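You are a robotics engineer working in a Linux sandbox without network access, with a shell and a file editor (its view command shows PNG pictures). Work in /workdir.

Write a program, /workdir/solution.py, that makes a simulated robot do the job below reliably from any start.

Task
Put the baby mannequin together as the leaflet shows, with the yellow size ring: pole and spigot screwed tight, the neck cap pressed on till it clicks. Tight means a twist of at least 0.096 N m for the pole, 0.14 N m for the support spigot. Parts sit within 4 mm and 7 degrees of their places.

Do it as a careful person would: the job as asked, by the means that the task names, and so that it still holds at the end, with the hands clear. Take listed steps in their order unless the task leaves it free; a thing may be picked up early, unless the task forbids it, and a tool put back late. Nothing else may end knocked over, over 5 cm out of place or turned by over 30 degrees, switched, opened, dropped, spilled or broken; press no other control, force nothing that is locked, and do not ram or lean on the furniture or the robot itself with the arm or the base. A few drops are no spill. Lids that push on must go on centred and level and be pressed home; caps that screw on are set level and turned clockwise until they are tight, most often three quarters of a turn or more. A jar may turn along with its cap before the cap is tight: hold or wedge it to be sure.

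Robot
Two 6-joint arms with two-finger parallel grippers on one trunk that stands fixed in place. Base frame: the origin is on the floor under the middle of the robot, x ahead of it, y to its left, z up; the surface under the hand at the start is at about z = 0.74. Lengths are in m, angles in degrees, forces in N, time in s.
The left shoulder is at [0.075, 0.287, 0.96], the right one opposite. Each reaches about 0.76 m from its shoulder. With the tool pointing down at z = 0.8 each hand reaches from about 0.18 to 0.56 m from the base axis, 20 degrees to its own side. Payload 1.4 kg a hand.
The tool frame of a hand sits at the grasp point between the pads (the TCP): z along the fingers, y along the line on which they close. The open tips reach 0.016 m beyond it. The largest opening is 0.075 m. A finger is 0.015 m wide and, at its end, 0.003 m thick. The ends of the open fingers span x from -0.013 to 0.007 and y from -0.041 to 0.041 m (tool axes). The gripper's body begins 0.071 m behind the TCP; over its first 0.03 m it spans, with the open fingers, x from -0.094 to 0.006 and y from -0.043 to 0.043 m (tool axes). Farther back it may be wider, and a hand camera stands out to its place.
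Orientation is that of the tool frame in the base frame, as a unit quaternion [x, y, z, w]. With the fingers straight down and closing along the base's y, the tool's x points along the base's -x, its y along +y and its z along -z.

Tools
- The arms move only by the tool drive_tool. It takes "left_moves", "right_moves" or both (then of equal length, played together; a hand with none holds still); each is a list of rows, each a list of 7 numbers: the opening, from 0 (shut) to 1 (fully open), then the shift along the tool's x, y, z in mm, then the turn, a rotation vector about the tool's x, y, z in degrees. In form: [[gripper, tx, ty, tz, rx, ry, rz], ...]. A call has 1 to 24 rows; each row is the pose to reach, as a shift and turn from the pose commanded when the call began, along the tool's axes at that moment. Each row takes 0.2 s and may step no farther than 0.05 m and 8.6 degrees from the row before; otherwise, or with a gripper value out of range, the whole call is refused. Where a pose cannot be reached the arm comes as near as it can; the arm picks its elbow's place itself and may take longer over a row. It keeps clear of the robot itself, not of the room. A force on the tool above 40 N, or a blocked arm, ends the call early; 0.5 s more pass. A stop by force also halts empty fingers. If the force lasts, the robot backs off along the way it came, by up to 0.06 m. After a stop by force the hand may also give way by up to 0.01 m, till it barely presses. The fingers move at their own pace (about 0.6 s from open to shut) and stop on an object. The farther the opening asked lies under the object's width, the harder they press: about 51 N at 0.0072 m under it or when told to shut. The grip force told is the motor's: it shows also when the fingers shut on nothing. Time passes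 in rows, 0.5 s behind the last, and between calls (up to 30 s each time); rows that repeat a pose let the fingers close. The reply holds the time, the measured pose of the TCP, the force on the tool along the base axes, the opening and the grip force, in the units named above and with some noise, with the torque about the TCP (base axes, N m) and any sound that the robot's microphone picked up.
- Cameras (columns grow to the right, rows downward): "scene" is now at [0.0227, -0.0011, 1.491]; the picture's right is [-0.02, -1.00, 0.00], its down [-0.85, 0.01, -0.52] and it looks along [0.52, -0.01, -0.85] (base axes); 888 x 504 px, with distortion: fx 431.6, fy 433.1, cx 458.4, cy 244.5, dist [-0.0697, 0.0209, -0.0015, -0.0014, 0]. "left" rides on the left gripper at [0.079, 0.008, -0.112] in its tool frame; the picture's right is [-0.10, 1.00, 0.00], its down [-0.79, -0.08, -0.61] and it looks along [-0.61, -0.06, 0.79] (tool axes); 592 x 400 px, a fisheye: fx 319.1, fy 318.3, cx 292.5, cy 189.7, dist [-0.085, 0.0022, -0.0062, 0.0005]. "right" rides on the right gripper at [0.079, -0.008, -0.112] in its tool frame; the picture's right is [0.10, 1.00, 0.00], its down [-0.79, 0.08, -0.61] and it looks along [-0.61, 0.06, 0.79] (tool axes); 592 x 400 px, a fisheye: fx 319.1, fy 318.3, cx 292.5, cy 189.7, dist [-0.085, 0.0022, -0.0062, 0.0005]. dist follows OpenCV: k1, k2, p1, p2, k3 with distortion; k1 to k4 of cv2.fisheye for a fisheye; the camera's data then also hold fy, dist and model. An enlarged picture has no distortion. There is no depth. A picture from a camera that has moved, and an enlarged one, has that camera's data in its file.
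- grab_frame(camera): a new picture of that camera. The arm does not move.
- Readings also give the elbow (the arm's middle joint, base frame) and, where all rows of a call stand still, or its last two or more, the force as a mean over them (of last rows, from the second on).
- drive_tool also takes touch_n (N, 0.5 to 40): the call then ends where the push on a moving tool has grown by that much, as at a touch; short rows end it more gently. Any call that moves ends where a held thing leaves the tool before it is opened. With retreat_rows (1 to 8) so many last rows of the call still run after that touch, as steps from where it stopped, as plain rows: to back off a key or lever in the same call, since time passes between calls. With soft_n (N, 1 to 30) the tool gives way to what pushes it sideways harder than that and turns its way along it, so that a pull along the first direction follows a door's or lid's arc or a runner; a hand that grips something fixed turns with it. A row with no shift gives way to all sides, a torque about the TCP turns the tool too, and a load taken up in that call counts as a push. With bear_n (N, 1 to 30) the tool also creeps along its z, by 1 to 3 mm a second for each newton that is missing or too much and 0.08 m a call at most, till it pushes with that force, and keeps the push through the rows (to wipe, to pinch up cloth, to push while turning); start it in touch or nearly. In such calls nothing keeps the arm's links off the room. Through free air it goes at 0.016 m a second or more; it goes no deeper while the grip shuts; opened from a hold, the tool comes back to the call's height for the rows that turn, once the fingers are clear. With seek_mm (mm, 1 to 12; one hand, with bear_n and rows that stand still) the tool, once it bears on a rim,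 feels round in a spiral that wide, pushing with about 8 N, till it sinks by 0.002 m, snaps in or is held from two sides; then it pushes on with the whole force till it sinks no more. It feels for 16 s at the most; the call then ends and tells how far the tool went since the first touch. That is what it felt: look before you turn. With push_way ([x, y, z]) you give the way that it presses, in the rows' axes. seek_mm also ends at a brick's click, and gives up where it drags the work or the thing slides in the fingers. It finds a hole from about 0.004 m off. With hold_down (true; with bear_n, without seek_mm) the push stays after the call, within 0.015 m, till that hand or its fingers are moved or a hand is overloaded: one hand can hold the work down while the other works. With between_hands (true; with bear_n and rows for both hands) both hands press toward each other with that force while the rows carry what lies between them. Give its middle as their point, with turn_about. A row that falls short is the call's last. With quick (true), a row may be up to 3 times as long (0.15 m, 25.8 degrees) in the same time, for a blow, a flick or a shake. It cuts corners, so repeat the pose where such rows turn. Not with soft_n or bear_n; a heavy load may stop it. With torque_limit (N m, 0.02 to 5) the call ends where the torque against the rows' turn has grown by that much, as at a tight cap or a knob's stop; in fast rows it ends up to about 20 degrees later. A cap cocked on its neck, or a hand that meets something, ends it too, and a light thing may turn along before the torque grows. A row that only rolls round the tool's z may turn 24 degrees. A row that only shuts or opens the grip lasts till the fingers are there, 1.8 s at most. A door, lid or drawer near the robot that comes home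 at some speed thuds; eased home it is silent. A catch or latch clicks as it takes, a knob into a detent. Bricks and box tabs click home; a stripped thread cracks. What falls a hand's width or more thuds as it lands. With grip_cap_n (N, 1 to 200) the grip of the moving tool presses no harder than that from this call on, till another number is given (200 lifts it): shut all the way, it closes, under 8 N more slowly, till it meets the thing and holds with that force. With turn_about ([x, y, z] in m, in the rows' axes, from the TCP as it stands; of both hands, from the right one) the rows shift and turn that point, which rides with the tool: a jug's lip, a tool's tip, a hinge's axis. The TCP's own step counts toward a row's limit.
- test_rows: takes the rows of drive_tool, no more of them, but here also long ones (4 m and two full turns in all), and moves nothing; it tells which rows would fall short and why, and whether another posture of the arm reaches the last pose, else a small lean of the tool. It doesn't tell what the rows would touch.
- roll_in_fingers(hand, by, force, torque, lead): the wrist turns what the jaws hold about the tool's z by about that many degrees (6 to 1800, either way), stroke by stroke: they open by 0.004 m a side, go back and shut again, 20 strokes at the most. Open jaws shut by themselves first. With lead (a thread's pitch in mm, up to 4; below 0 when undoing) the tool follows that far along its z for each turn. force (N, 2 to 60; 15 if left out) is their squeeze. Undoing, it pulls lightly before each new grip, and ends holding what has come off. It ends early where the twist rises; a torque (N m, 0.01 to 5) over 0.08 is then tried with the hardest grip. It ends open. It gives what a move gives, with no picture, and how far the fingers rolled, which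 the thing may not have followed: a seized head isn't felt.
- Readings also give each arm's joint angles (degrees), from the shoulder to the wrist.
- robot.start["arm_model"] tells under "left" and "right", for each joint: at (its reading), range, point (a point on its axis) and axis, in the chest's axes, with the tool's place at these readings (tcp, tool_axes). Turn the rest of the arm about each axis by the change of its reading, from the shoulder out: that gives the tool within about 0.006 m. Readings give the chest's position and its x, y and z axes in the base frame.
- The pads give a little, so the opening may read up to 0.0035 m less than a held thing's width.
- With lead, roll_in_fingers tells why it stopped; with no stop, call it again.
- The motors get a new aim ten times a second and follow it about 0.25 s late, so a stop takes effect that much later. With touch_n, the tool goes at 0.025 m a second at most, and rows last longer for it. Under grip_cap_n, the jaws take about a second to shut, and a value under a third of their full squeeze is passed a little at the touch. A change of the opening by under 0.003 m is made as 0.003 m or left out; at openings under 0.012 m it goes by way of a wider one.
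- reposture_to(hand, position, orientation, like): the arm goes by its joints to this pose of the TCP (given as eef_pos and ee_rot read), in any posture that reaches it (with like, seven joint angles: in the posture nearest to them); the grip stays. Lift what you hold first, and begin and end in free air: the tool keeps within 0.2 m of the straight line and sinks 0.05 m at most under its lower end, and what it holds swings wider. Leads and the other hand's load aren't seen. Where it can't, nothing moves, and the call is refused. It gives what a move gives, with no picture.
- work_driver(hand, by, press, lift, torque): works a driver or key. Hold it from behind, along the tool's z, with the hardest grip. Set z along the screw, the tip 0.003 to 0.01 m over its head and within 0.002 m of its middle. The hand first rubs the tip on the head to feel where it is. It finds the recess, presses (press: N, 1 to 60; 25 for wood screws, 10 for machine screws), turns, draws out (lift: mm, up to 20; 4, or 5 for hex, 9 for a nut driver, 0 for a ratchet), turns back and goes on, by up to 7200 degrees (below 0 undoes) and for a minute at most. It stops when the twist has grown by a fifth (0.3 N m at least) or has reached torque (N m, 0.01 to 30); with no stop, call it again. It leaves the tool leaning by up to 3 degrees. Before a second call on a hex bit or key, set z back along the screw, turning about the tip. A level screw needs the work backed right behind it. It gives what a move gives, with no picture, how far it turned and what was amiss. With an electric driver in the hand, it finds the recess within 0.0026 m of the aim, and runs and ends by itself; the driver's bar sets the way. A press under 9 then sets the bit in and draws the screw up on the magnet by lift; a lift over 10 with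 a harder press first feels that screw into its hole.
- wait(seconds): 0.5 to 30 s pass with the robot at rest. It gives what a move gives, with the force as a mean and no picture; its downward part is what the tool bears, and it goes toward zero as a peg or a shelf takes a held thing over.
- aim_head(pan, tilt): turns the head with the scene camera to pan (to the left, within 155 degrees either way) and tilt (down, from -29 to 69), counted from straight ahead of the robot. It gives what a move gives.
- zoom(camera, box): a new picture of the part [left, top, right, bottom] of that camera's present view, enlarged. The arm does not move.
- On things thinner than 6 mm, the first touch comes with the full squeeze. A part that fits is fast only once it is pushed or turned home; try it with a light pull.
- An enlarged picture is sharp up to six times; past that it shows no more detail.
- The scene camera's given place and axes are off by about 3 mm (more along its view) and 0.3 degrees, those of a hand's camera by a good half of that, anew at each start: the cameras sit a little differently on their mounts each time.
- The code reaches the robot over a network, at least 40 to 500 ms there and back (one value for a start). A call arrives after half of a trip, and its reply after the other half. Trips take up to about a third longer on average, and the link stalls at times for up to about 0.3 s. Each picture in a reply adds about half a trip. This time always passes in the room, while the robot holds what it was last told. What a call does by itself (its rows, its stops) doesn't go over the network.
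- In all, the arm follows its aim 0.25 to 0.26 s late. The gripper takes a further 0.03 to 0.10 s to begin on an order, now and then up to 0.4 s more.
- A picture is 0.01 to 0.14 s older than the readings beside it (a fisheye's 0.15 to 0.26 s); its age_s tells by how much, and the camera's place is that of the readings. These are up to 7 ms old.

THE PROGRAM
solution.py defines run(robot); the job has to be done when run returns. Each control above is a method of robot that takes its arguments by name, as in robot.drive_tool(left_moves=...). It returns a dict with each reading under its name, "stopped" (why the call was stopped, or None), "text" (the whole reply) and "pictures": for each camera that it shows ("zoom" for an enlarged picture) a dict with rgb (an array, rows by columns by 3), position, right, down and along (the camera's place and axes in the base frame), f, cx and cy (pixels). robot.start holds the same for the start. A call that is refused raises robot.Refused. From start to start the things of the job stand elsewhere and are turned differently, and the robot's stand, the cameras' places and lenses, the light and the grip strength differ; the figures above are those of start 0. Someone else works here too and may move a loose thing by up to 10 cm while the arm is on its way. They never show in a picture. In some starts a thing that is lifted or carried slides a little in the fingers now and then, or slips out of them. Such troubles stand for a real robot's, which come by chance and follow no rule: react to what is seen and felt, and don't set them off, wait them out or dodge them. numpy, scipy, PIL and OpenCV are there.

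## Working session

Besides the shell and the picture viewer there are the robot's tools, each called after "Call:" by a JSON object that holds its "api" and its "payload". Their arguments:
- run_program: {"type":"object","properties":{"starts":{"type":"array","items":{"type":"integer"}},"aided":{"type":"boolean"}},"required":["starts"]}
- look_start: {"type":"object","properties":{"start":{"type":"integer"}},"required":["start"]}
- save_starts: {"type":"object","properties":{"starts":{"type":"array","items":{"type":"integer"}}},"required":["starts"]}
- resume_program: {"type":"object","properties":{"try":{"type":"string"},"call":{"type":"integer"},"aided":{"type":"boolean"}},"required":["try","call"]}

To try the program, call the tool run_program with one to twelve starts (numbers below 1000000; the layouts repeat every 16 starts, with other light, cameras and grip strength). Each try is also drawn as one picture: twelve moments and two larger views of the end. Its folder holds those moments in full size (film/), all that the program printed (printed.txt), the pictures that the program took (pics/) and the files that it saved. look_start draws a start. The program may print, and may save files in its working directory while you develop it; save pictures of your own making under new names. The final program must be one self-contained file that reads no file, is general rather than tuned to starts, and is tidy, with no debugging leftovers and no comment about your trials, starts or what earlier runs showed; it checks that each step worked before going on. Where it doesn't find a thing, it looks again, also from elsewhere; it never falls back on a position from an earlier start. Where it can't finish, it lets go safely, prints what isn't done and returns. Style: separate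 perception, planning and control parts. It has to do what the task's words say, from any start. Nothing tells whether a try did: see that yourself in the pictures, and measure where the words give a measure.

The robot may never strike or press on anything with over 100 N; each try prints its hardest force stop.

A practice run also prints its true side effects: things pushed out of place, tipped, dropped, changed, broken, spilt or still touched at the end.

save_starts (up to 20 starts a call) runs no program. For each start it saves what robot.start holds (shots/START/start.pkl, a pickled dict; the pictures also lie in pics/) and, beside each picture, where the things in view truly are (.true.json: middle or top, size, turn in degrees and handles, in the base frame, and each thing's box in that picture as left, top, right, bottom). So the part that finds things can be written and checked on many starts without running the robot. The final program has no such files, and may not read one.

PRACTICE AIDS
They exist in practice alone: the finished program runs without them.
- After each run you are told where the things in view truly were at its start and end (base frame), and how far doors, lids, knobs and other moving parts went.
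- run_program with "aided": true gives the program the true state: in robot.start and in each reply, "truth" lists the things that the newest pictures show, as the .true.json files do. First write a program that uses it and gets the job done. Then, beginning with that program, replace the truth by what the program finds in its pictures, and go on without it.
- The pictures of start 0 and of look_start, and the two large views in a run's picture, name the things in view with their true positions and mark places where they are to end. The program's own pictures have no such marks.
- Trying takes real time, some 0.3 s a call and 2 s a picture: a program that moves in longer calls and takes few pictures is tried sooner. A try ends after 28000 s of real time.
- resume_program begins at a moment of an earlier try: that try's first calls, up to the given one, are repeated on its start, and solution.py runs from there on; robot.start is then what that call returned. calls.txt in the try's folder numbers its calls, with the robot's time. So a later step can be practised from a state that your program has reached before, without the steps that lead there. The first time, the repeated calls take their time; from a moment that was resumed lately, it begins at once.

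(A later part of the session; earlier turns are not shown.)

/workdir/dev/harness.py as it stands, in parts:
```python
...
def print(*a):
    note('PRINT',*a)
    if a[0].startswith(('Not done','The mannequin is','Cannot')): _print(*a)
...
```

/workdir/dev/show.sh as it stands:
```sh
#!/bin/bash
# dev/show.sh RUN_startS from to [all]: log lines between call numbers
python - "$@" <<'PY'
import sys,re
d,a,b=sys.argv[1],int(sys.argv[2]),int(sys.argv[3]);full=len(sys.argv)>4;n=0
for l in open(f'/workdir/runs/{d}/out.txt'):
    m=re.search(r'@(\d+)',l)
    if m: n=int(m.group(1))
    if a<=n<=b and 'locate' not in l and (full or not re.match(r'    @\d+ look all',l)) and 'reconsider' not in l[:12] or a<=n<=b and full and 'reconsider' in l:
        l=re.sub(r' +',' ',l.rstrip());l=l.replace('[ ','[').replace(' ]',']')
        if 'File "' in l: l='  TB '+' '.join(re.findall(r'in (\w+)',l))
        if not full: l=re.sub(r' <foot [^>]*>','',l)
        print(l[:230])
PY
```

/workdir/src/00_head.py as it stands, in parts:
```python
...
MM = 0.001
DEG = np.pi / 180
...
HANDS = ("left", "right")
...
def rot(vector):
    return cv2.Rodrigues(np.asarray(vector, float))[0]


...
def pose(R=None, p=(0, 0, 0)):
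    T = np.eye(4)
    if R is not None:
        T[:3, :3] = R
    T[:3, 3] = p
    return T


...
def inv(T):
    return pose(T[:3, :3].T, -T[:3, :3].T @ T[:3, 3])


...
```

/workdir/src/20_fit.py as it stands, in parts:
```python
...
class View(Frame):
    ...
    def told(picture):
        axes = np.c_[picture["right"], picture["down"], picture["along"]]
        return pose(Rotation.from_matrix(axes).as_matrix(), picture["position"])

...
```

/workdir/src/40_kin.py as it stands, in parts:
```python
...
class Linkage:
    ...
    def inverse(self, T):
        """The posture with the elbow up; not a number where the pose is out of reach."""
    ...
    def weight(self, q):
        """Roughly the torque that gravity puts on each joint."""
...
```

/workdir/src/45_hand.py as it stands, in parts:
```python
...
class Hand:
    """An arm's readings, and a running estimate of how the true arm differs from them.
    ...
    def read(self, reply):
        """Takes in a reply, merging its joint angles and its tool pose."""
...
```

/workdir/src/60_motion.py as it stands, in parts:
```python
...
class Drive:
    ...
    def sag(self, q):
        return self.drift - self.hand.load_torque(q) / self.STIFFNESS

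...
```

```bash
cd /workdir && dev/show.sh 030_start51 81 312 | cut -c1-200 | head -90
```

```text
 seat True 0.65 1.5 <cover [482 180 756] y-15 t0 err [-0.4 -1.3 0.5] t1>
===== pole1 @81 sim 148 real 288 cpu 42
plan pole @87 cpu44 4.72 ['r w18 t9'] False [446 -301 749]
 trimmed [-0.86 -0.2 -0.3 -2.66 -0.29 0.84]
 width 17.0 18.0 50.1
plan pole @99 cpu46 3.75 ['r w19 t9'] False [446 -301 749]
 put down [0.43 0.44 -0.46 -2.01 2.47 -1.74]
plan pole @111 cpu47 0.24 ['r w18 t29'] True [481 178 767]
 trimmed [-1.32 -1.29 -4.92 6.8 4.71 24.55]
 width 17.0 18.0 50.6
plan pole @132 cpu49 0.04 ['r w19 t30'] True [481 178 767]
 @143 hover [10.75 5.87 -7.01] of 6 [-2.2 -2.8 0.8]
 @157 hover [10.47 5.62 -7.66] of 6 [-1.4 -2.1 0.1]
 @171 hover [10.51 5.17 -8.3] of 6 [-0.6 -1.6 0.6]
 @182 lowered [12.97 5.14 -11.75] of 6 [0. 0.1 -0.1]
 @183 slid [12. 3.18 -11.93] of 6 [-7.7 -8.5 5.9]
 @187 seen [12.58 3.23 -10.12] of 6 [-3.7 -3.2 3.1]
 @198 hover [10.74 4.55 -7.22] of 6 [-2.2 -2.4 0.3]
 @212 hover [10.57 4.73 -7.6] of 6 [-2.7 -3.4 -0.7]
 @226 hover [10.54 4.41 -7.94] of 6 [-1.7 -2.2 -0.5]
 @237 lowered [12.61 2.91 -11.03] of 6 [-0.3 -1.5 -0.3]
 @238 slid [12.84 -0.62 -11.56] of 6 [-8.2 -9.3 6.8]
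 @242 seen [13.38 -0.06 -9.93] of 6 [-3.4 -4.9 2.8]
 @253 hover [12.52 0.6 -8.35] of 6 [-2.5 -2.8 -0.1]
 @267 hover [10.69 -4.46 -8.22] of 6 [-0.6 -0.9 -0.6]
 @281 hover [11.2 -4.5 -8.53] of 6 [-0.1 0.9 -1.2]
 @292 lowered [13.16 -3.74 -12.3] of 6 [-1.1 -1.5 1.6]
 @293 slid [12.52 -2.13 -12.07] of 6 [-8.3 -8.2 5.7]
 @297 seen [13.27 -2.23 -9.88] of 6 [-2.8 -3.2 3.1]
PRINT The pole: the pole does not go on.
  TB do run
===== trouble @299 sim 481 real 811 cpu 59
 put down [-0.17 1.13 -1.31 0.13 7.88 0.66]
===== pole1 @312 sim 512 real 854 cpu 64
```

```bash
cd /workdir && cat dev/showlog.py; cat dev/lib.py | head -80; dev/show.sh 030_start51 128 160 all | cut -c1-220
```

```text
import pickle,sys,numpy as np
np.set_printoptions(precision=1,suppress=True,linewidth=200)
L=pickle.load(open(sys.argv[1]+'/log.pkl','rb'));h=sys.argv[2];a,b=int(sys.argv[3]),int(sys.argv[4]);names=sys.argv[5:]
for n,k,ar,r in L:
    if a<=n<=b:
        t=[(t['centre'],t['tilt']) for t in r.get('truth') or [] if any(x in t['name'] for x in names)]
        if h+'_eef_pos' in r: print(n,k[:5],len(ar.get(h+'_moves',[])),np.array(r[h+'_eef_pos'])*1e3,np.delete(r[h+'_joint angles'],2),np.array(r[h+'_force']),round(r[h+'_width']*1e3,1),r['stopped'] or '',t)
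        else: print(n,k)
import glob,os,pickle,json,time,sys
import numpy as np
from PIL import Image
np.set_printoptions(precision=3,suppress=True,linewidth=170)
for _f in sorted(glob.glob('/workdir/src/*.py')): exec(compile(open(_f).read(),_f,'exec'))
def loadpic(path):
    p=json.load(open(path[:-4]+'.json'));p={k:(np.array(v) if isinstance(v,list) else v) for k,v in p.items()}
    p['rgb']=np.array(Image.open(path).convert('RGB'));return p
def mkview(p,*a):
    v=View(p,*a);v.rgb=p['rgb'];return v
def draw(view,bodies,fit=None,scale=1,crop=None,scenery=()):
    img=cv2.resize(view.rgb,None,fx=scale,fy=scale,interpolation=cv2.INTER_CUBIC);allp=[]
    for b in bodies:
        es=[e for e in fit.edges if e.view is view and e.body is b] if fit else [Edges(view,b,list(bodies)+list(scenery),.002,300)]
        for e in es:
            if not e.count: continue
            P=view.project(apply(b.world(),e.local));allp.append(P);fo=e.found if fit else np.ones(len(P))
            for p,f in zip(P,fo): cv2.circle(img,tuple(int(x) for x in ((p+.5)*scale-.5)*16),14,(0,255,0) if f>.4 else (255,0,0),-1,cv2.LINE_AA,4)
    if crop and allp:
        P=np.concatenate(allp);c=(P.min(0)+P.max(0))/2*scale
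        img=cv2.getRectSubPix(img,crop,(float(int(c[0])),float(int(c[1]))))
    return img
def grid(imgs,cols,path='/tmp/a.png'):
    W=max(i.shape[1] for i in imgs);H=max(i.shape[0] for i in imgs)
    im=Image.new('RGB',(W*cols,H*((len(imgs)+cols-1)//cols)))
    for k,i in enumerate(imgs): im.paste(Image.fromarray(i),((k%cols)*W,(k//cols)*H))
    im.save(path)
NAMES={'mannequin foot':'foot','cover ring':'cover','yellow size ring':'yellow','hip piece':'hip','waist piece':'waist','chest piece':'chest','neck piece':'neck','mannequin arm':'arm','pole':'pole','support spigot':'spigot','neck cap':'cap','peg board':'board','arm holder':'holder','blue size ring':'blue'}
class Fake:
    def __init__(s,start): s.start=start
def note(*a): print(*a)
def layout_truth(s):
    out=[]
    for f in glob.glob(f'/workdir/shots/{s}/pics/*.true.json'):
        d=json.load(open(f))
        for t in (d if isinstance(d,list) else d['things']):
            if t['name'] in NAMES and not any(o['name']==t['name'] and o['centre']==t['centre'] for o in out): out.append(t)
    return out
def fake_cell(s,rng):
    c=Cell(Fake(pickle.load(open(f'/workdir/shots/{s}/start.pkl','rb'))))
    for t in layout_truth(s):
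        n=NAMES[t['name']]
        if n=='arm': rest=RESTS[n][0 if t['tilt']>101 else 6 if t['tilt']<80 else rng.choice([3,9])];yaw=rng.uniform(0,6.3)
        elif n in('pole','spigot'): rest=RESTS[n][0];yaw=rng.uniform(0,6.3)
        else: rest=RESTS[n][0];yaw=t['yaw']*DEG
        c.things.append(Body(n,SHAPES[n],pose(rot(UP*yaw),(*t['centre'][:2],0))@rest))
    return c
SURVEYS={int(d.split('start')[1]):d for d in glob.glob('/workdir/runs/02[89]_start*')}
def load_survey(n):
    s=pickle.load(open(SURVEYS[n]+'/survey.pkl','rb'));s['start']=pickle.load(open(SURVEYS[n]+'/start.pkl','rb'));return s
VOL=np.array(list(itertools.product((.24,.85),(-.58,.7),(.74,.88))))
def scene_view(s):
    v=View(s['frame']['pictures']['scene']);v.sharpen(VOL,[t['pictures']['zoom'] for t in s['tiles']]);v.rgb=rgb_of(v);return v
def err(b,tr):
    ts=[t for t in tr if NAMES[t['name']]==b.name]
    if not ts: return '-'
    t=min(ts,key=lambda t:norm(t['centre']-b.middle()));e=(b.middle()-t['centre'])/MM;w=SYMMETRY.get(b.name,0)
    return f"e{norm(e[:2]):.0f},{e[2]:.0f} t{np.degrees(angle(b.world()[:3,2],UP))-t['tilt']:.0f}"+(f" y{np.degrees(wrap(yaw_of(b.world())-t['yaw']*DEG,2*np.pi/w)):.0f}" if w else '')
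def offline_cell(s):
    c=Cell(Fake(s['start']))
    for h in c.hands: h.read(s['parked'])
    v=scene_view(s);v.screens=[Body(b.name,b.shape,b.world()) for h in c.hands for b in h.bodies()];return c,v
def rgb_of(v):
    w,b,g=cv2.split(v.tones)[:3];m=b-g/3;return (np.exp(cv2.merge([m+w/2,m+g,m-w/2]))-10).clip(0,255).astype(np.uint8)
class Replay:
    def __init__(s,d): s.d=d;s.start=d['start'];s.pic={'scene':d['frame']}
    def grab_frame(s,camera): return s.pic[camera]
def offline_survey(n,hands=True):
    s=load_survey(n);r=Replay(s);c=Cell(r)
    for h in c.hands: h.read(s['parked'])
    def overview():
        v=c.view();v.sharpen(c.WORKPLACE,[t['pictures']['zoom'] for t in s['tiles']]);v.rgb=rgb_of(v);return v
    c.overview=overview;views=[c.survey()];c.first=list(c.things)
    if hands:
        for h in c.hands:
            mounted=False
            for name,reading,f in s['hands']:
                if name!=h.name: continue
                for x in c.hands: x.read(reading)
                r.pic[name]=f;mounted=mounted or c.find_mount(h);v=c.locate(h)
 @132 look all 0.74 r0.9 pole [0.69, 0.81] n46 d1.4/1.3 <pole [432 -327 787] y-30 t90 err [-3.3 -1.7 0.4] t90>
plan pole @132 cpu49 0.04 ['r w19 t30'] True [481 178 767]
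 @137 look all 0.72 r2.8 pole [0.81, 0.81, 0.0] n41 d0.4/1.3 <pole [474 175 812] y-125 t0 err [-1.1 -1.2 0.8] t1> foot [0.7, 0.65, 0.83] n139 d0.6/0.8 <foot [482 179 756] y89 t0 err [-0.3 -0.9 0.4] t0>
 @143 look all 0.65 r3.3 pole [0.8, 0.84] n40 d0.3/0.6 <pole [478 165 798] y-125 t7 err [-1.6 -1.5 0.8] t6> foot [0.55, 0.24] n37 d0.2/0.1 <foot [482 179 756] y89 t0 err [-0.4 -0.9 0.3] t0>
 @143 hover [10.75 5.87 -7.01] of 6 [-2.2 -2.8 0.8]
 @157 look all 0.65 r1.2 pole [0.79, 0.8] n39 d0.2/0.7 <pole [477 165 798] y-126 t7 err [-0.6 -1. 0.2] t6> foot [0.55, 0.27] n38 d0.3/0.1 <foot [482 180 756] y89 t0 err [-0.3 -2. 0.3] t0>
 @157 hover [10.47 5.62 -7.66] of 6 [-1.4 -2.1 0.1]
```

```bash
cd /workdir && python dev/showlog.py runs/030_start51 right 132 160; python - <<'E'
import pickle
s=pickle.load(open('/workdir/runs/030_start51/start.pkl','rb'))
print(s['arm_model']['right']['range'])
L=pickle.load(open('/workdir/runs/030_start51/log.pkl','rb'))
for n,k,a,r in L:
    if n in(138,139,140,141): print(n,k,[[round(x,1) for x in row] for row in a.get('right_moves',[])],r['text'][-300:])
E
```

```text
132 zoom
133 drive 24 [436.8  27.2 841. ] [ 35.   31.4 108.8  -2.   83.7  50.5] [-3.5 -2.5  0.2] 17.0  []
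134 drive 16 [469.6 171.  828.4] [ 49.4  51.6  84.3 -15.2  91.2  -1. ] [-1.4 -1.4 -0.8] 17.0  []
135 grab_frame
136 zoom
137 zoom
138 drive 7 [470.3 161.8 814.4] [ 48.6  52.3  93.5 -31.7  90.5  -1. ] [-0.2 -0.7 -0.5] 17.0  []
139 drive 5 [470.2 162.1 814.7] [ 48.6  52.3  93.5 -31.8  90.4  -1. ] [-0.1 -0.6 -0.5] 17.0  []
140 drive 5 [470.7 161.7 813.1] [ 48.5  52.6  93.4 -31.9  90.4  -1. ] [-2.  -2.8 -0.1] 17.0  []
141 drive 5 [470.6 161.9 813. ] [ 48.5  52.6  93.3 -31.9  90.4  -1. ] [-2.2 -2.8  0.8] 17.0  []
142 grab_frame
143 zoom
144 drive 2 [470.1 162.3 812.7] [ 48.6  52.6  93.3 -31.8  90.4  -1. ] [-0.8 -0.8  0. ] 17.0  []
145 drive 2 [470.  162.5 812.7] [ 48.6  52.6  93.3 -31.7  90.4  -1. ] [-1.1 -1.6 -0.2] 17.0  []
146 drive 4 [469.9 162.6 812.6] [ 48.6  52.6  93.3 -31.7  90.5  -1. ] [-1.4 -1.7  0. ] 17.0  []
147 drive 4 [469.8 162.6 812.7] [ 48.7  52.6  93.3 -31.7  90.5  -0.9] [ 0.5 -1.3 -0.4] 17.0  []
148 drive 4 [469.8 162.7 812.6] [ 48.7  52.6  93.3 -31.7  90.6  -0.9] [ 0.3 -0.2 -0.8] 17.0  []
149 drive 4 [469.8 162.7 812.6] [ 48.7  52.6  93.3 -31.6  90.6  -0.9] [-0.4 -1.1 -1.5] 17.0  []
150 drive 4 [469.8 162.7 812.4] [ 48.7  52.6  93.2 -31.6  90.6  -1. ] [-2.5 -1.7 -0.2] 17.0  []
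151 drive 4 [469.7 162.8 812.5] [ 48.7  52.6  93.2 -31.6  90.7  -0.9] [ 0.1 -0.4 -1.1] 17.0  []
152 drive 4 [469.7 162.8 812.4] [ 48.7  52.6  93.2 -31.5  90.7  -0.9] [-1.4 -2.  -0.8] 17.0  []
153 drive 4 [469.7 162.7 812.3] [ 48.7  52.6  93.2 -31.5  90.7  -1. ] [-1.2 -1.3 -0.7] 17.0  []
154 drive 5 [469.7 163.  812.6] [ 49.1  52.6  93.1 -31.5  92.1  -0.5] [-3.2 -3.3  0.5] 17.0  []
155 drive 5 [469.6 163.1 812.7] [ 49.1  52.6  93.1 -31.5  92.   -0.5] [-1.4 -2.1  0.1] 17.0  []
156 grab_frame
157 zoom
158 drive 3 [469.2 163.1 812.4] [ 49.1  52.6  93.1 -31.4  92.1  -0.5] [-0.5 -0.5 -0.7] 17.0  []
159 drive 4 [469.3 163.2 812.2] [ 49.1  52.7  92.9 -31.1  92.1  -0.5] [-1.7 -1.9 -0.7] 17.0  []
160 drive 4 [469.3 163.2 812.2] [ 49.1  52.7  92.9 -31.   92.2  -0.5] [-0.6 -0.5 -1.4] 17.0  []
[[-148.0, 173.0], [-88.0, 118.0], [0.0, 0.0], [2.0, 175.0], [-88.0, 88.0], [2.0, 178.0], [-118.0, 118.0]]
138 drive_tool [[0.0, -1.8, -2.2, -5.9, -1.1, -2.9, 0.3], [0.0, -0.9, -3.3, -5.5, -1.1, -5.2, 0.6], [0.0, 21.9, -3.5, 1.3, -1.2, -5.4, 1.0], [0.0, 32.8, -3.8, 4.3, -1.2, -6.8, 1.5], [0.0, 32.8, -3.8, 4.3, -1.2, -6.8, 1.5], [0.0, 32.8, -3.8, 4.3, -1.2, -6.8, 1.5], [0.0, 13.0, -2.6, 0.4, -0.3, -7.9, 0.4]] 2
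right_joint angles: [48.6, 52.3, 0.0, 93.5, -31.7, 90.5, -1.0]
right_elbow: [0.211, -0.128, 1.1209]
right joints allow a turn about the tool's z of: [120.0, -110.0]
chest position: [-0.0001, 0.0002, 0.9601]
chest axes: [[1.0, 0.0, 0.0], [0.0, 1.0, 0.0], [0.0, 0.0, 1.0]]
head pan, tilt: [7.9, 56.0]
139 drive_tool [[0.0, -23.7, 3.8, -1.1, -1.4, -2.7, -0.0], [0.0, -32.7, 6.5, -0.2, -1.8, -4.4, -0.0], [0.0, -32.7, 6.5, -0.2, -1.8, -4.4, -0.0], [0.0, -32.7, 6.5, -0.2, -1.8, -4.4, -0.0], [0.0, 0.0, -0.9, -0.2, -0.1, 0.0, -0.0]] 8
right_joint angles: [48.6, 52.3, 0.0, 93.5, -31.8, 90.4, -1.0]
right_elbow: [0.211, -0.128, 1.1209]
right joints allow a turn about the tool's z of: [120.0, -110.0]
chest position: [-0.0001, 0.0002, 0.9601]
chest axes: [[1.0, 0.0, 0.0], [0.0, 1.0, 0.0], [0.0, 0.0, 1.0]]
head pan, tilt: [7.9, 56.0]
140 drive_tool [[0.0, 9.5, 4.9, 6.7, -1.1, 0.1, 0.2], [0.0, 2.4, 9.4, 9.1, -1.9, -1.4, 0.4], [0.0, 2.4, 9.4, 9.1, -1.9, -1.4, 0.4], [0.0, 2.4, 9.4, 9.1, -1.9, -1.4, 0.4], [0.0, 1.1, 0.2, 2.8, -0.0, -0.0, -0.0]] .5
right_joint angles: [48.5, 52.6, 0.0, 93.4, -31.9, 90.4, -1.0]
right_elbow: [0.212, -0.128, 1.121]
right joints allow a turn about the tool's z of: [120.0, -110.0]
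chest position: [-0.0001, 0.0002, 0.9601]
chest axes: [[1.0, 0.0, 0.0], [0.0, 1.0, 0.0], [0.0, 0.0, 1.0]]
head pan, tilt: [7.9, 56.0]
141 drive_tool [[0.0, -5.5, 5.7, 3.3, -1.2, -1.4, 0.0], [0.0, -1.8, 11.2, 7.0, -2.1, -1.9, 0.1], [0.0, -1.8, 11.2, 7.0, -2.1, -1.9, 0.1], [0.0, -1.8, 11.2, 7.0, -2.1, -1.9, 0.1], [0.0, 0.0, -0.1, -0.0, 0.0, 0.0, 0.0]] t_joint angles: [48.5, 52.6, 0.0, 93.3, -31.9, 90.4, -1.0]
right_elbow: [0.2121, -0.128, 1.12]
right joints allow a turn about the tool's z of: [120.0, -110.0]
chest position: [-0.0001, 0.0002, 0.9601]
chest axes: [[1.0, 0.0, 0.0], [0.0, 1.0, 0.0001], [0.0, -0.0001, 1.0]]
head pan, tilt: [7.9, 56.0]
```

View /workdir/runs/030_start51/0143_pole_foot.jpg

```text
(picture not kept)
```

```bash
cd /workdir && sed -n 80,140p dev/lib.py; cat > dev/chain.py <<'E'
import sys;sys.path.insert(0,'/workdir/dev')
from lib import *
np.set_printoptions(precision=1,suppress=True,linewidth=200)
d,name,a,b=sys.argv[1],sys.argv[2],int(sys.argv[3]),int(sys.argv[4])
s=pickle.load(open(f'/workdir/runs/{d}/start.pkl','rb'));L=pickle.load(open(f'/workdir/runs/{d}/log.pkl','rb'))
h=Hand(name,s);C=h.told(h.q)
ik=lambda T:h.linkage.inverse(inv(h.shoulder)@T)/DEG
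for n,k,ar,r in L:
    if name+'_eef_pos' not in r: continue
    h.read(r);rows=ar.get(name+'_moves')
    if rows:
        Cs=[C@pose(rot(np.array(x[4:])*DEG),np.array(x[1:4])*MM) for x in rows];C=Cs[-1]
    if r['stopped'] or k=='reposture_to' and ar['hand']==name: C=h.told(h.q)
    if rows and a<=n<=b:
        print(n,len(rows),'q',h.q/DEG,'aim-q',ik(C)-h.q/DEG,'peak',ik(Cs[-2 if len(Cs)>1 else 0])-h.q/DEG,h.force,r['stopped'] or '')
E
python dev/chain.py 030_start51 right 125 160
```

```text
                r.pic[name]=f;mounted=mounted or c.find_mount(h);v=c.locate(h)
                if v: v.rgb=f['pictures'][name]['rgb'];views.append(v)
            for x in c.hands: x.read(s['parked'])
    return c,views
def brief(bodies,tr,every=False):
    msg=''
    for b in bodies:
        e=err(b,tr);nums=[abs(float(x)) for x in __import__('re').findall(r'-?\d+',e)]
        if every or b.name in LYING or b.marks[0]<.6 or b.marks[1]<.4 or (nums and (nums[0]>12 or max(nums[1:])>3)): msg+=f' | {b.name} {" ".join(str(int(100*m)) for m in b.marks)} {e}'
    return msg+f' ({len(bodies)})'
def known_cell(L):
    things,table,hands,head=pickle.load(open(f'/workdir/dev/known/{L}.pkl','rb'));s=load_survey(32+L);c=Cell(Fake(s['start']))
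    c.things=[Body(n,SHAPES[n],T) for n,T in things];c.head=Frame(head);c.table=t=Table.__new__(Table);vars(t).update(table)
    t.points=np.dstack([np.moveaxis(np.indices(t.SIZE),0,-1)*t.CELL+t.CORNER,np.full(t.SIZE,TABLE_Z)])
    for b in c.things: b.surface()
    for h,(e,m) in zip(c.hands,hands): h.errors,h.mount=e,m;h.read(s['parked'])
    return c
_h=open('/workdir/dev/harness.py').read()
exec(_h[_h.index('def truth('):_h.index('def finish(')])
def report(*a): pass
class Quiet:
    n=0;truth=None;time=0;Refused=Exception
    def __init__(s,start): s.start=start
Fake.truth=Replay.truth=None
def state(path):
    path=glob.glob('/workdir/runs/'+path+'*.pkl')[0]
    job=Assembly(Quiet(pickle.load(open(os.path.dirname(path)+'/start.pkl','rb'))));restore(job,pickle.load(open(path,'rb')));return job
125 2 q [-23.7  43.2 112.5  27.6  61.9  95.1] aim-q [ 0.3  0.3 -0.  -0.3  0.3 -0. ] peak [ 2.5  3.7 -0.  -4.2  2.9  2. ] [-3.1 -2.2  4.7] 
126 2 q [-23.7  43.2 112.5  27.7  61.9  95.3] aim-q [ 0.3  0.3  0.  -0.4  0.3 -0.2] peak [ 2.5  3.7  0.  -4.3  2.9  1.8] [-2.4 -0.9  3.9] 
127 2 q [-23.7  43.2 112.5  27.7  61.9  95.2] aim-q [ 0.3  0.3 -0.  -0.3  0.3  0. ] peak [ 2.5  3.7 -0.  -4.2  3.  -1.2] [-2.2 -0.5  2.1] 
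128 2 q [-23.7  43.2 112.5  27.7  61.9  95.2] aim-q [ 0.3  0.3  0.  -0.3  0.3 -0.1] peak [ 2.5  3.7  0.  -4.2  3.  -1.2] [-2.  -1.   2.8] 
129 1 q [-23.7  43.1 112.5  27.7  61.9  95.2] aim-q [ 0.2  0.3 -0.  -0.3  0.3 -0.1] peak [ 0.2  0.3 -0.  -0.3  0.3 -0.1] [-1.1 -0.2  1.5] 
130 8 q [-23.7  37.  111.9  35.1  61.8  95.2] aim-q [ 0.  -0.4 -0.1 -0.2 -0.4 -0. ] peak [-0.  -2.2 -0.9  1.2 -0.7 -0.1] [-1.   0.5 -1. ] 
133 24 q [ 35.   31.4 108.8  -2.   83.7  50.5] aim-q [ 0.3  1.1 -1.6 -2.3  1.  -1.5] peak [-1.  -0.4  0.2 -1.3  0.3  2.4] [-3.5 -2.5  0.2] 
134 16 q [ 49.4  51.6  84.4 -15.2  91.2  -1. ] aim-q [-0.1 -0.5 -1.2 -1.1  0.1  0.1] peak [-0.3  1.3 -1.9 -2.5  1.5 -1.2] [-1.4 -1.4 -0.8] 
138 7 q [ 48.6  52.3  93.5 -31.7  90.5  -1. ] aim-q [ 0.2 -0.5 -0.5 -3.  -0.1  0.1] peak [-0.4  1.2  0.5 -4.5 -1.5  1. ] [-0.2 -0.7 -0.5] 
139 5 q [ 48.6  52.3  93.5 -31.8  90.4  -1. ] aim-q [ 0.1 -0.5 -0.5 -2.9 -0.2  0.1] peak [ 0.4 -2.1 -1.4 -4.7 -1.7  0.2] [-0.1 -0.6 -0.5] 
140 5 q [ 48.5  52.5  93.4 -31.9  90.4  -1. ] aim-q [ 0.2 -0.1 -1.2 -2.7 -0.2  0. ] peak [ 0.6  1.6 -2.2 -4.8 -1.8  0.6] [-2.  -2.8 -0.1] 
141 5 q [ 48.5  52.6  93.4 -31.9  90.4  -1. ] aim-q [ 0.2 -0.1 -1.1 -2.7 -0.2  0. ] peak [ 0.7  1.6 -2.4 -5.  -1.7  0.3] [-2.2 -2.8  0.8] 
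144 2 q [ 48.6  52.6  93.3 -31.8  90.4  -1. ] aim-q [ 0.2 -0.2 -0.4 -1.  -0.3  0.1] peak [ 1.8 -0.2 -2.2 -4.9 -2.   1.9] [-0.8 -0.8  0. ] 
145 2 q [ 48.6  52.6  93.3 -31.7  90.4  -1. ] aim-q [ 0.3 -0.2 -0.4 -1.  -0.3  0.1] peak [ 1.8 -0.2 -2.6 -4.9 -2.5  2. ] [-1.1 -1.6 -0.2] 
146 4 q [ 48.6  52.6  93.3 -31.7  90.5  -1. ] aim-q [ 0.3 -0.2 -0.4 -0.9 -0.4  0.1] peak [ 1.  -0.2 -1.7 -2.9 -1.6  1.1] [-1.4 -1.7  0. ] 
147 4 q [ 48.7  52.6  93.3 -31.7  90.5  -0.9] aim-q [ 0.3 -0.2 -0.5 -0.9 -0.3  0. ] peak [ 1.  -0.2 -1.9 -2.9 -1.5  1.1] [ 0.5 -1.3 -0.4] 
148 4 q [ 48.7  52.6  93.3 -31.7  90.6  -0.9] aim-q [ 0.3 -0.2 -0.4 -0.9 -0.4  0.1] peak [ 1.  -0.2 -1.9 -2.8 -1.6  1.1] [ 0.3 -0.2 -0.8] 
149 4 q [ 48.7  52.6  93.2 -31.6  90.6  -0.9] aim-q [ 0.3 -0.2 -0.4 -1.  -0.3  0. ] peak [ 1.  -0.2 -1.8 -3.  -1.5  1.1] [-0.4 -1.1 -1.5] 
150 4 q [ 48.7  52.6  93.2 -31.6  90.6  -1. ] aim-q [ 0.3 -0.3 -0.4 -0.9 -0.3  0.1] peak [ 1.  -0.3 -1.8 -2.9 -1.5  1.2] [-2.5 -1.7 -0.2] 
151 4 q [ 48.7  52.6  93.2 -31.6  90.7  -0.9] aim-q [ 0.2 -0.2 -0.4 -0.9 -0.4  0. ] peak [ 1.  -0.2 -1.9 -2.9 -1.6  1.1] [ 0.1 -0.4 -1.1] 
152 4 q [ 48.7  52.6  93.2 -31.5  90.7  -0.9] aim-q [ 0.3 -0.2 -0.4 -1.  -0.3  0.1] peak [ 1.  -0.2 -1.8 -2.9 -1.4  1.1] [-1.4 -2.  -0.8] 
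153 4 q [ 48.7  52.6  93.2 -31.5  90.7  -1. ] aim-q [ 0.3 -0.2 -0.5 -0.9 -0.3  0.1] peak [ 1.  -0.2 -1.9 -2.9 -1.4  1.1] [-1.2 -1.3 -0.7] 
154 5 q [ 49.1  52.6  93.1 -31.5  92.1  -0.5] aim-q [ 0.1 -0.2 -1.1 -2.6 -1.   0.1] peak [ 0.7 -0.1 -2.6 -4.8  0.7  1.4] [-3.2 -3.3  0.5] 
155 5 q [ 49.1  52.6  93.1 -31.5  92.1  -0.5] aim-q [ 0.1 -0.2 -1.1 -2.6 -0.9  0.1] peak [ 0.4 -0.3 -2.8 -4.9 -2.3  1.4] [-1.4 -2.1  0.1] 
158 3 q [ 49.1  52.6  93.1 -31.4  92.1  -0.5] aim-q [ 0.3 -0.2 -0.4 -1.  -0.3  0.1] peak [ 1.  -0.2 -1.9 -3.  -1.7  1.1] [-0.5 -0.5 -0.7] 
159 4 q [ 49.1  52.7  92.9 -31.1  92.1  -0.5] aim-q [ 0.3 -0.3 -0.3 -1.2 -0.3  0.1] peak [ 1.1 -0.3 -1.7 -3.2 -1.5  1.2] [-1.7 -1.9 -0.7] 
160 4 q [ 49.2  52.7  92.9 -31.   92.2  -0.5] aim-q [ 0.3 -0.2 -0.4 -1.  -0.4  0.1] peak [ 1.  -0.2 -1.8 -3.  -1.7  1.1] [-0.6 -0.5 -1.4] 
```

```bash
cd /workdir && dev/show.sh 030_start51 312 700 | cut -c1-150 | grep -v -E "stroke|trimmed|width|TB" | head -80
```

```text
===== pole1 @312 sim 512 real 854 cpu 64
 @317 look DENIED all 0.28 pole [0.28] n7 d1.6/3.9 <pole [482 -239 749] y-2 t90 err [-20.3 0.3 1.4] t88>
 @317 look* all 0.50 pole [0.5] n11 d8.9/10.4 <pole [482 -239 749] y-2 t90 err [-12.1 0.6 5.4] t80>
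plan pole @317 cpu64 0.21 ['r w18 t34'] True [482 180 767]
plan pole @321 cpu66 4.73 ['r w18 t7'] False [430 -363 749]
plan pole @341 cpu68 3.81 ['r w19 t8'] False [430 -363 749]
 put down [-0.6 1.08 1.53 -3.7 0.67 8.74]
plan pole @352 cpu69 0.3 ['r w18 t21'] True [482 180 767]
plan pole @357 cpu70 0.31 ['r w18 t21'] True [482 180 767]
plan pole @378 cpu72 0.05 ['r w19 t20'] True [482 180 767]
 @389 hover [-0.29 1.87 4.74] of 6 [0.8 0.3 -1.2]
 @394 hover [-0.44 -2.19 5.24] of 6 [1.1 0.2 -1.1]
 @398 hover [-0.89 0.14 6.13] of 6 [0.6 0.2 -1.1]
 @401 lowered [1.76 -0.2 -1.75] of 6 [-2.8 -2.7 4.8]
 @402 drawn [-0.5 -3.94 2.49] of 6 [-2.7 -2.5 8.5]
 @403 drawn [-5.37 -11.02 5.4] of 6 [-1.8 -4.2 4.2]
 @412 hover [1.46 -4.93 7.49] of 6 [1.3 3.9 0.2]
 @416 hover [-2.52 1.2 12.14] of 6 [0.2 1.9 -1.3]
 @422 hover [-2. 0.11 10.89] of 6 [0.5 0.2 -0.6]
 @425 lowered [-0.77 0.42 6.19] of 6 [-4. -5.1 10.]
 @426 drawn [-2.61 -1.61 6.] of 6 [-2.7 -3.5 3.6]
 @434 hover [1.69 -1.09 8.44] of 6 [-0.2 -0.1 -1.3]
 @442 hover [-1.88 -2.36 9.85] of 6 [0.1 -0.5 -0.3]
 @447 hover [-1.81 -1.83 9.73] of 6 [-0.2 -1.2 -0.8]
 @450 lowered [-0.68 -2.07 6.12] of 6 [-2.9 -4.3 10.3]
 @451 drawn [-1.05 -1.82 5.55] of 6 [-3.3 -4.8 6.]
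 @452 drawn [-7.05 -9.14 6.53] of 6 [-1.1 -3.6 5.5]
PRINT The pole: the pole does not go on.
===== trouble @454 sim 715 real 1207 cpu 80
 put down [1.67 -1.99 -0.83 -4.76 -9.13 -0.]
===== pole1 @469 sim 751 real 1284 cpu 85
plan pole @474 cpu85 1.86 ['r w18 t27'] True [482 180 767]
plan pole @478 cpu87 2.37 ['r w18 t30'] True [482 180 767]
plan pole @498 cpu89 0.94 ['r w19 t31'] True [482 180 767]
 @507 hover [4.18 1.47 7.43] of 6 [-0.5 -0.5 -0.5]
 @517 hover [-2.57 2.94 9.61] of 6 [-1.3 -1.2 2.7]
 @529 hover [-2.15 -0.84 9.08] of 6 [-1. -0.5 -0.6]
 @533 lowered [-1.28 -0.26 6.64] of 6 [-3.9 -3.9 12.]
 @534 drawn [-3.8 0.82 8.7] of 6 [-4.6 -5.3 6.2]
 @540 hover [-2.33 -1.04 12.61] of 6 [1.5 2.2 -0.4]
 @546 hover [-2.78 0.16 12.95] of 6 [1.1 0.2 0.6]
 @549 lowered [-1.97 -0.15 10.52] of 6 [-3.3 -4.8 13.5]
 @550 drawn [-2.06 3.28 5.74] of 6 [-1.7 -3.2 3.3]
 @551 drawn [-3.43 -1.86 6.41] of 6 [-5.1 -2.7 8.1]
 @559 hover [0.53 3.9 8.95] of 6 [0.1 -1.2 -0.2]
 @565 hover [-0.96 0.75 9.23] of 6 [-0.1 -0.3 0.1]
 @570 hover [-2.69 -1.02 11.05] of 6 [0.3 1.7 -1.]
 @573 lowered [-1.27 -1.72 7.23] of 6 [-3.2 -3.9 12.5]
 @574 drawn [-3.1 0.43 8.73] of 6 [-5.4 -6.8 8.1]
PRINT The pole: the pole does not go on.
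===== trouble @574 sim 891 real 1643 cpu 95
 put down [1.84 0.8 0.75 4.56 3.05 2.21]
===== pole1 @587 sim 924 real 1721 cpu 100
 @592 look DENIED all 0.25 pole [0.25] n6 d1.0/2.9 <pole [453 -328 749] y178 t90 err [-20.4 -3.2 0.6] t90>
 @592 look* DENIED all 0.36 pole [0.36] n8 d7.6/7.2 <pole [453 -328 749] y178 t90 err [-15. -1.3 2.9] t96>
 @605 look DENIED all 0.16 pole [0.16] n6 d1.8/4.3 <pole [453 -328 749] y178 t90 err [-20. -1.4 -0.3] t90>
 @605 look* DENIED all 0.28 pole [0.28] n11 d7.4/7.7 <pole [453 -328 749] y178 t90 err [-15.9 -5.4 5.4] t83>
stray <pole [453 -328 749] y178 t90 err [-21.2 -2.7 -0.] t90>
 seek 1 ['<pole [453 -328 749] y178 t90 err [-2.8 -5.1 3.5] t100>']
plan pole @605 cpu104 4.09 ['r w18 t20'] False [460 -206 749]
plan pole @609 cpu105 1.96 ['r w18 t28'] True [483 180 767]
plan pole @629 cpu107 0.7 ['r w19 t30'] True [483 180 767]
 @639 hover [4.97 -0.8 2.69] of 6 [0.2 0. -1.8]
 @651 hover [-0.76 0.87 6.31] of 6 [0.3 0. -1.3]
 @654 hover [-0.79 0.48 6.22] of 6 [0.8 0.5 -1.3]
 @657 lowered [3.18 -0.33 -1.9] of 6 [-3.2 -3.4 5.]
 @658 drawn [-0.04 1.06 -4.55] of 6 [-5.1 -4.5 2.1]
 @659 slid [3.56 -0.2 -6.17] of 6 [-5.9 -7.5 3.2]
 @663 seen [0.43 -0.48 -5.57] of 6 [-2.4 -3.9 0.9]
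 seat True 0.95 0.28 <pole [482 178 800] y29 t0 err [-0.7 -0.9 1.] t0>
screw left 98.47 -131.53
```

```bash
cd /workdir && cat > dev/sagstat.py <<'E'
import sys;sys.path.insert(0,'/workdir/dev')
from lib import *
np.set_printoptions(precision=2,suppress=True,linewidth=200)
out=[]
for d in sorted(glob.glob('/workdir/runs/'+sys.argv[1]+'_start*')):
  s=pickle.load(open(f'{d}/start.pkl','rb'));L=pickle.load(open(f'{d}/log.pkl','rb'))
  for name in HANDS:
    h=Hand(name,s);C=h.told(h.q);ik=lambda T:h.linkage.inverse(inv(h.shoulder)@T);X=[]
    for n,k,ar,r in L:
        if name+'_eef_pos' not in r: continue
        rows=ar.get(name+'_moves');q0=h.q.copy()
        if not rows and k!='reposture_to': continue
        h.read(r)
        if rows:
            Cs=[C@pose(rot(np.array(x[4:])*DEG),np.array(x[1:4])*MM) for x in rows];C=Cs[-1]
        if r['stopped'] or k=='reposture_to' and ar['hand']==name: C=h.told(h.q);continue
        if rows and len(rows)>=5 and rows[-2]==rows[-3]==rows[-4] and rows[-1]!=rows[-2]:
            X.append(np.r_[n,h.q,ik(C)-h.q,ik(Cs[-2])-h.q,ik(Cs[-2])-ik(C),h.q-q0,h.linkage.weight(h.q),h.width,rows[-1][0]])
    out.append((d[-2:],name,np.array(X)))
pickle.dump(out,open('/tmp/sag.pkl','wb'))
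E
export OMP_NUM_THREADS=1; python dev/sagstat.py 030 && python - <<'E'
import pickle,numpy as np
import matplotlib
E
```

```text
Traceback (most recent call last):
  File "<stdin>", line 2, in <module>
ModuleNotFoundError: No module named 'matplotlib'
```

```bash
cd /workdir && dev/show.sh 030_start49 273 470 | cut -c1-150 | grep -v -E "stroke|trimmed|width|TB" | head -60; echo; dev/show.sh 030_start50 605 890 | cut -c1-150 | grep -v -E "stroke|trimmed|width|TB" | grep -E "plan|lowered|drawn|slid|seen|seat|PRINT|pushed" | head -70
```

```text
===== yellow1 @273 sim 450 real 710 cpu 62
 @279 look DENIED all 0.05 hip [0.05] n10 d0.2/0.2 <hip [499 336 807] y169 t0 err [-57.9 -24.8 0.2] t0>
 @279 look* DENIED all 0.08 hip [0.08] n15 d3.4/5.9 <hip [499 336 807] y169 t0 err [-57.3 -21.2 0.2] t0>
 @292 look DENIED all 0.05 hip [0.05] n9 d0.2/0.1 <hip [499 336 807] y169 t0 err [-57.9 -24.4 0.2] t0>
 @292 look* DENIED all 0.06 hip [0.06] n12 d3.1/6.9 <hip [499 336 807] y169 t0 err [-57.6 -21.6 0.3] t0>
stray <hip [499 336 807] y169 t0 err [-58. -24.6 0.2] t0>
 seek 1 ['<hip [499 336 807] y169 t0 err [0.3 4.2 0.3] t0>']
set aside arm
plan arm @292 cpu68 0.14 ['r w48 t49'] True [353 -442 750]
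plan arm @308 cpu72 0.0 ['r w47 t49'] True [353 -442 750]
 put down [-0.79 2.1 5. 15.33 11.53 -1.87]
plan yellow @320 cpu73 2.37 ['r w34 t45'] True [424 124 762]
plan yellow @336 cpu74 1.5 ['r w32 t44'] True [424 124 762]
 @344 hover [2.34 0.63 5.01] of 55 [0.4 0.2 -1.2]
 @349 hover [-0.53 -0.01 7.39] of 55 [-0.5 0.1 -0.7]
 @352 lowered [2.06 -0.71 -3.23] of 55 [-2.6 -1.9 3.9]
 @353 drawn [-2.36 -0.46 -6.36] of 55 [-2.3 -2. 2.4]
 @355 slid [-1.35 -1.83 -56.5] of 55 [0.8 0.4 1.1]
 @359 seen [5.93 0.78 -56.43] of 55 [-0.8 -0.1 0.]
 @367 hover [1.76 0.54 6.] of 55 [0.4 0.8 -0.7]
 @370 hover [-0.38 0.29 8.28] of 55 [0. 0. -0.4]
 @373 lowered [-0.53 -0.09 -1.08] of 55 [-0.2 -0.1 3.2]
 @374 drawn [-2.46 0.82 -5.15] of 55 [-1.7 -1.9 2.8]
 @376 slid [-23.77 -3.05 -14.63] of 55 [-5.2 -5.1 12.5]
 @378 pushed [-22.81 -1.61 -15.52] of 55 [-4.3 -3. 11.9]
 @380 pushed [-23. -1.6 -15.59] of 55 [-3.6 -4. 12.1]
 @384 look DENIED all 0.45 r0.5 yellow [0.8, 0.66, 0.0] n87 d2.8/1.0 <yellow [436 133 818] y129 t12 err [1.8 6.7 -0.5] t8> foot [0.22, 0.0, 0.04] n13 
 @384 look* all 0.68 r0.7 yellow [0.8, 0.68, 0.0] n123 d4.3/8.6 <yellow [436 133 818] y129 t12 err [1.5 5.3 -0.4] t8> foot [0.72, 0.59, 0.82] n104 d19
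 @384 seen [-3.74 -0.77 -9.51] of 55 [-1.5 -1.7 5.3]
 @392 hover [2.93 -2.13 8.23] of 55 [-0.4 -0.8 -0.8]
 @398 hover [-0.93 -0.46 11.98] of 55 [0.3 -0.1 0.3]
 @401 lowered [1.24 -0.92 -3.67] of 55 [0.2 -0.8 3.8]
 @402 drawn [-3.15 0.14 -6.88] of 55 [-3. -2.1 1.2]
 @404 slid [-3.58 -2.07 -40.82] of 55 [-2.6 -1.2 10.7]
 @405 pushed [-2.38 -2.07 -42.2] of 55 [-1.9 0.3 10.9]
 @406 pushed [-2.27 -2. -42.32] of 55 [-2.9 1.1 13.9]
 @410 seen [-1.63 -0.9 -38.7] of 55 [-0.8 0. 5.5]
PRINT The yellow: the yellow does not go on.
===== trouble @412 sim 650 real 1057 cpu 82
 put down [-1.22 -1.36 -0.41 -1.29 0.15 2.08]
===== yellow1 @425 sim 675 real 1101 cpu 84
plan yellow @430 cpu85 1.06 ['l w34 t15'] True [436 136 762]
plan yellow @443 cpu86 1.1 ['l w35 t15'] True [436 136 762]
 @451 hover [0.77 0.14 9.54] of 55 [1.1 0. -0.1]
 @455 hover [-1.39 1.2 9.22] of 55 [0.6 -0.1 0.1]
 @458 lowered [2.7 -0.22 -1.92] of 55 [-2. 1.9 4.8]
 @459 drawn [-0.85 -0.57 -5.45] of 55 [0.8 -1.7 0.4]
 @461 slid [0.64 0.9 -55.57] of 55 [1.2 -0.4 4.6]
 @465 seen [0.45 1.12 -55.15] of 55 [0.6 0.2 1.]
 seat True 1.17 3.16 <yellow [437 133 771] y117 t0 err [-0.1 3. 0.8] t4> <pole [437 134 795] y14 t0 err [-0.1 2.8 2.] t1>
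===== spigot1 @469 sim 728 real 1224 cpu 88

plan yellow @613 cpu101 1.43 ['l w34 t30'] True [460 130 762]
plan yellow @631 cpu102 1.09 ['l w34 t29'] True [460 130 762]
 @647 lowered [2.8 -0.66 -2.96] of 55 [-2. 1.6 5.1]
 @648 drawn [-1.04 -0.8 -8.37] of 55 [-1. 0.1 1.6]
 @650 slid [0.52 0.27 -56.57] of 55 [-0.1 0.8 3.3]
 @654 seen [4.32 2.9 -53.7] of 55 [-0.5 -1.3 1.8]
 @676 lowered [2.65 0.71 -1.36] of 55 [-3. 1.2 5.8]
 @677 drawn [1.54 0.52 -0.98] of 55 [-3.8 0.8 9.7]
 @678 drawn [-1.39 -1.38 -7.07] of 55 [-1.4 -0.3 2.4]
 @680 slid [0.37 0.54 -56.76] of 55 [0.7 -0.7 7.1]
 @684 seen [4.64 2.98 -53.03] of 55 [0.5 -0.1 1.2]
 @697 lowered [2.38 -0.18 -2.05] of 55 [-1.1 1.8 4.6]
 @698 drawn [-0.53 -0.13 -7.65] of 55 [-0.6 0.2 0.]
 @700 slid [0.64 -0.49 -56.17] of 55 [-0.5 -0.1 4.7]
 @704 seen [4.92 3.08 -52.05] of 55 [0.7 -0.7 1.9]
PRINT The yellow: the yellow does not go on.
plan yellow @726 cpu110 1.18 ['l w34 t15'] True [460 130 762]
plan yellow @743 cpu112 0.99 ['l w34 t15'] True [460 130 762]
 @755 lowered [2.9 0.11 -3.22] of 55 [-3.5 2.7 4.9]
 @756 drawn [-0.74 0.01 -8.5] of 55 [0. 1.2 2.1]
 @758 slid [0.41 -0.3 -57.28] of 55 [-0.2 -0.9 5.3]
 @762 seen [6.15 -4.64 -51.] of 55 [0.7 0.1 1.8]
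 @789 lowered [2.18 1.26 -2.68] of 55 [-3.3 2.5 4.7]
 @790 drawn [0.01 0.59 -2.79] of 55 [-3.5 1.3 2.6]
 @791 drawn [-1.3 -0.14 -6.55] of 55 [-6.1 1.5 1.5]
 @793 slid [-0.5 1.36 -42.54] of 55 [-1.6 0.1 14.2]
 @794 pushed [0.14 -0.85 -57.12] of 55 [-0.6 -0.6 5.5]
 @798 seen [5.75 -4. -51.59] of 55 [1.8 0.1 2.4]
 @817 lowered [2.71 -0.56 -1.8] of 55 [-1.5 0.6 4.3]
 @818 drawn [-1.54 0.04 -5.5] of 55 [-1.6 0.8 1.9]
 @820 slid [-0.47 1.47 -42.69] of 55 [-1.1 0.8 12.8]
 @821 pushed [-0.05 0.02 -57.29] of 55 [-0.6 0.2 3.8]
 @825 seen [7.85 -5.31 -50.16] of 55 [0.4 0.1 1.8]
PRINT The yellow: the yellow does not go on.
plan yellow @846 cpu122 1.06 ['l w34 t15'] True [459 129 763]
plan yellow @859 cpu123 1.1 ['l w33 t15'] True [459 129 763]
 @877 lowered [2.19 1.4 -2.87] of 55 [-2.4 1.5 5.2]
 @878 drawn [-0.65 -0.06 -7.42] of 55 [-2.5 0.2 1.7]
 @880 slid [0.25 0.81 -56.96] of 55 [0.6 -0.1 4.2]
 @884 seen [0.63 0.53 -55.48] of 55 [0.2 -0.4 0.8]
 seat True 1.28 1.58 <yellow [459 130 771] y-47 t0 err [0.3 -0.2 1.2] t2> <pole [460 130 795] y-113 t0 err [0. -0.3 2.3] t0>
```

```bash
cd /workdir && grep -h "HEARD" runs/030_start*/out.txt | cut -c1-110 | sed -E 's/[0-9]+(\.[0-9]+)?/N/g' | sort | uniq -c | sort -rn | head -20; dev/show.sh 030_start49 1224 1346 | cut -c1-190 | grep -v -E "stroke|trimmed|width|TB" | head -60
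```

```text
    549     HEARD stops so far: N, the hardest at N N
    194     HEARD stops so far: N
     15     HEARD stops so far: N, the hardest at N N | stopped in row N (left hand): the force on the tool passed i
     12     HEARD stops so far: N | stopped in row N (left hand): the arm was blocked; the commanded pose is now the 
      9     HEARD stops so far: N, the hardest at N N | stopped in row N (left hand): the arm was blocked; the comm
      6     HEARD stops so far: N, the hardest at N N | stopped in row N (left hand): the force on the tool passed 
      5     HEARD heard: snap
      1     HEARD stops so far: N, the hardest at N N | stopped in row N (left hand): the held thing left the tool; 
      1     HEARD stops so far: N, the hardest at N N | stopped in row N (left hand): the force on the tool passed it
      1     HEARD stopped in row N (left hand): the held thing left the tool; the commanded pose is now the measured 
      1     HEARD left hand out of reach, approached as far as the arm can: row N (row N: the arm would meet the robot
      1     HEARD left hand out of reach, approached as far as the arm can: row N (row N: the arm is stretched; short 
 seat True 0.24 0.41 <neck [431 133 1114] y-122 t0 err [0.6 3.1 0.6] t0> <chest [432 133 1046] y-84 t0 err [-0.2 2.8 0.4] t0>
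===== cap1 @1224 sim 2018 real 3790 cpu 604
plan cap @1230 cpu605 5.05 ['r w24 t15'] False [340 -260 741]
plan cap @1245 cpu605 4.92 ['r w24 t15'] False [340 -260 741]
 put down [-4.62 2.91 -2.37 14.4 14.15 -2.9]
plan cap @1256 cpu606 1.42 ['l w24 t50'] True [432 136 1126]
plan cap @1272 cpu610 0.29 ['l w24 t50'] True [432 136 1126]
 @1280 hover [1.13 1.73 7.16] of 9 [0.2 -0.3 0.]
 @1285 hover [2.52 -0.45 6.01] of 9 [0.5 -0.3 0.9]
 @1290 hover [2.94 0.57 6.31] of 9 [-1.9 1.2 -3.1]
 @1291 lowered [-1.15 0.72 -6.91] of 9 [-0.6 0.9 -0.7]
 @1292 slid [-0.42 -1.01 -7.38] of 9 [2.6 -0.4 3.6]
 @1293 pressed 8 [-1.46 0.09 -10.49] of 9 [-2.74 0.96 7.41]
 HEARD heard: snap
 @1294 pressed 14 [-1.9 0.58 -13.86] of 9 [-1.03 0.22 14.96]
 @1295 pressed 20 [-4.19 1.34 -21.46] of 9 [-1.54 0.96 18.7]
 HEARD stops so far: 1 | stopped in row 19 (left hand): the arm was blocked; the commanded pose is now the measured one
 @1296 pressed 26 [-9.6 0.84 -9.9] of 9 [-2.61 1.21 23.85]
 HEARD stops so far: 2 | stopped in row 18 (left hand): the arm was blocked; the commanded pose is now the measured one
 @1297 pressed 32 [-7.96 1.14 -10.37] of 9 [-0.98 0.42 31.26]
 HEARD stops so far: 2
 HEARD stops so far: 2
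 HEARD stops so far: 2
 HEARD stops so far: 2
 HEARD stops so far: 2
 HEARD stops so far: 2
 HEARD stops so far: 2
 @1309 hover [-1.5 0.48 -9.77] of 9 [0.7 1. -0.6]
 HEARD stops so far: 2
 HEARD stops so far: 2
 HEARD stops so far: 2
 HEARD stops so far: 2
 HEARD stops so far: 2
 HEARD stops so far: 2
 HEARD stops so far: 2
 HEARD stops so far: 2
 HEARD stops so far: 2
 HEARD stops so far: 2
 HEARD stops so far: 2
 HEARD stops so far: 2
 @1323 look DENIED all 0.38 l1.3 cap [0.6, 0.4] n112 d1.0/0.3 <cap [426 134 1152] y0 t3 err [1.7 1.2 -1.] t3> foot [0.0, 0.0] n0 d2.9/0.4
 @1323 look* all 0.46 l0.3 cap [0.56, 0.3] n100 d8.1/8.3 <cap [426 134 1152] y0 t3 err [-2.7 5.7 -2.2] t10> foot [0.0, 0.0] n0 d8.4/1.9
 @1323 hover [4.84 -1.19 -11.19] of 9 [-1. 0.6 -0.1]
 HEARD stops so far: 2
 HEARD stops so far: 2
 @1327 look DENIED all 0.29 l0.2 cap [0.49, 0.28] n90 d0.5/1.1 <cap [425 133 1163] y2 t4 err [-2.5 5. -2.1] t4> foot [0.0, 0.0] n0 d4.2/0.1
 @1327 look* DENIED all 0.42 l0.2 cap [0.48, 0.22] n83 d1.3/1.6 <cap [425 133 1163] y2 t4 err [-3.6 4. -2.4] t4> foot [0.0, 0.0] n0 d10.3/2.5
 HEARD stops so far: 2
 HEARD stops so far: 2
PRINT The cap: the cap or the foot is not where it was.
===== trouble @1329 sim 2164 real 4036 cpu 613
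 HEARD stops so far: 2
 HEARD stops so far: 2
 @1333 look DENIED all 0.30 l1.6 cap [0.51, 0.64] n79 d6.2/5.5 <cap [424 133 1161] y2 t3 err [2.6 2.9 -0.4] t3>
 @1333 look* all 0.40 l7.9 cap [0.6, 0.25] n71 d14.4/15.0 <cap [424 133 1161] y2 t3 err [6.8 3.8 -6.9] t3>
 HEARD stops so far: 2
 HEARD stops so far: 2
 HEARD stops so far: 2
 HEARD stops so far: 2
 HEARD stops so far: 2
```

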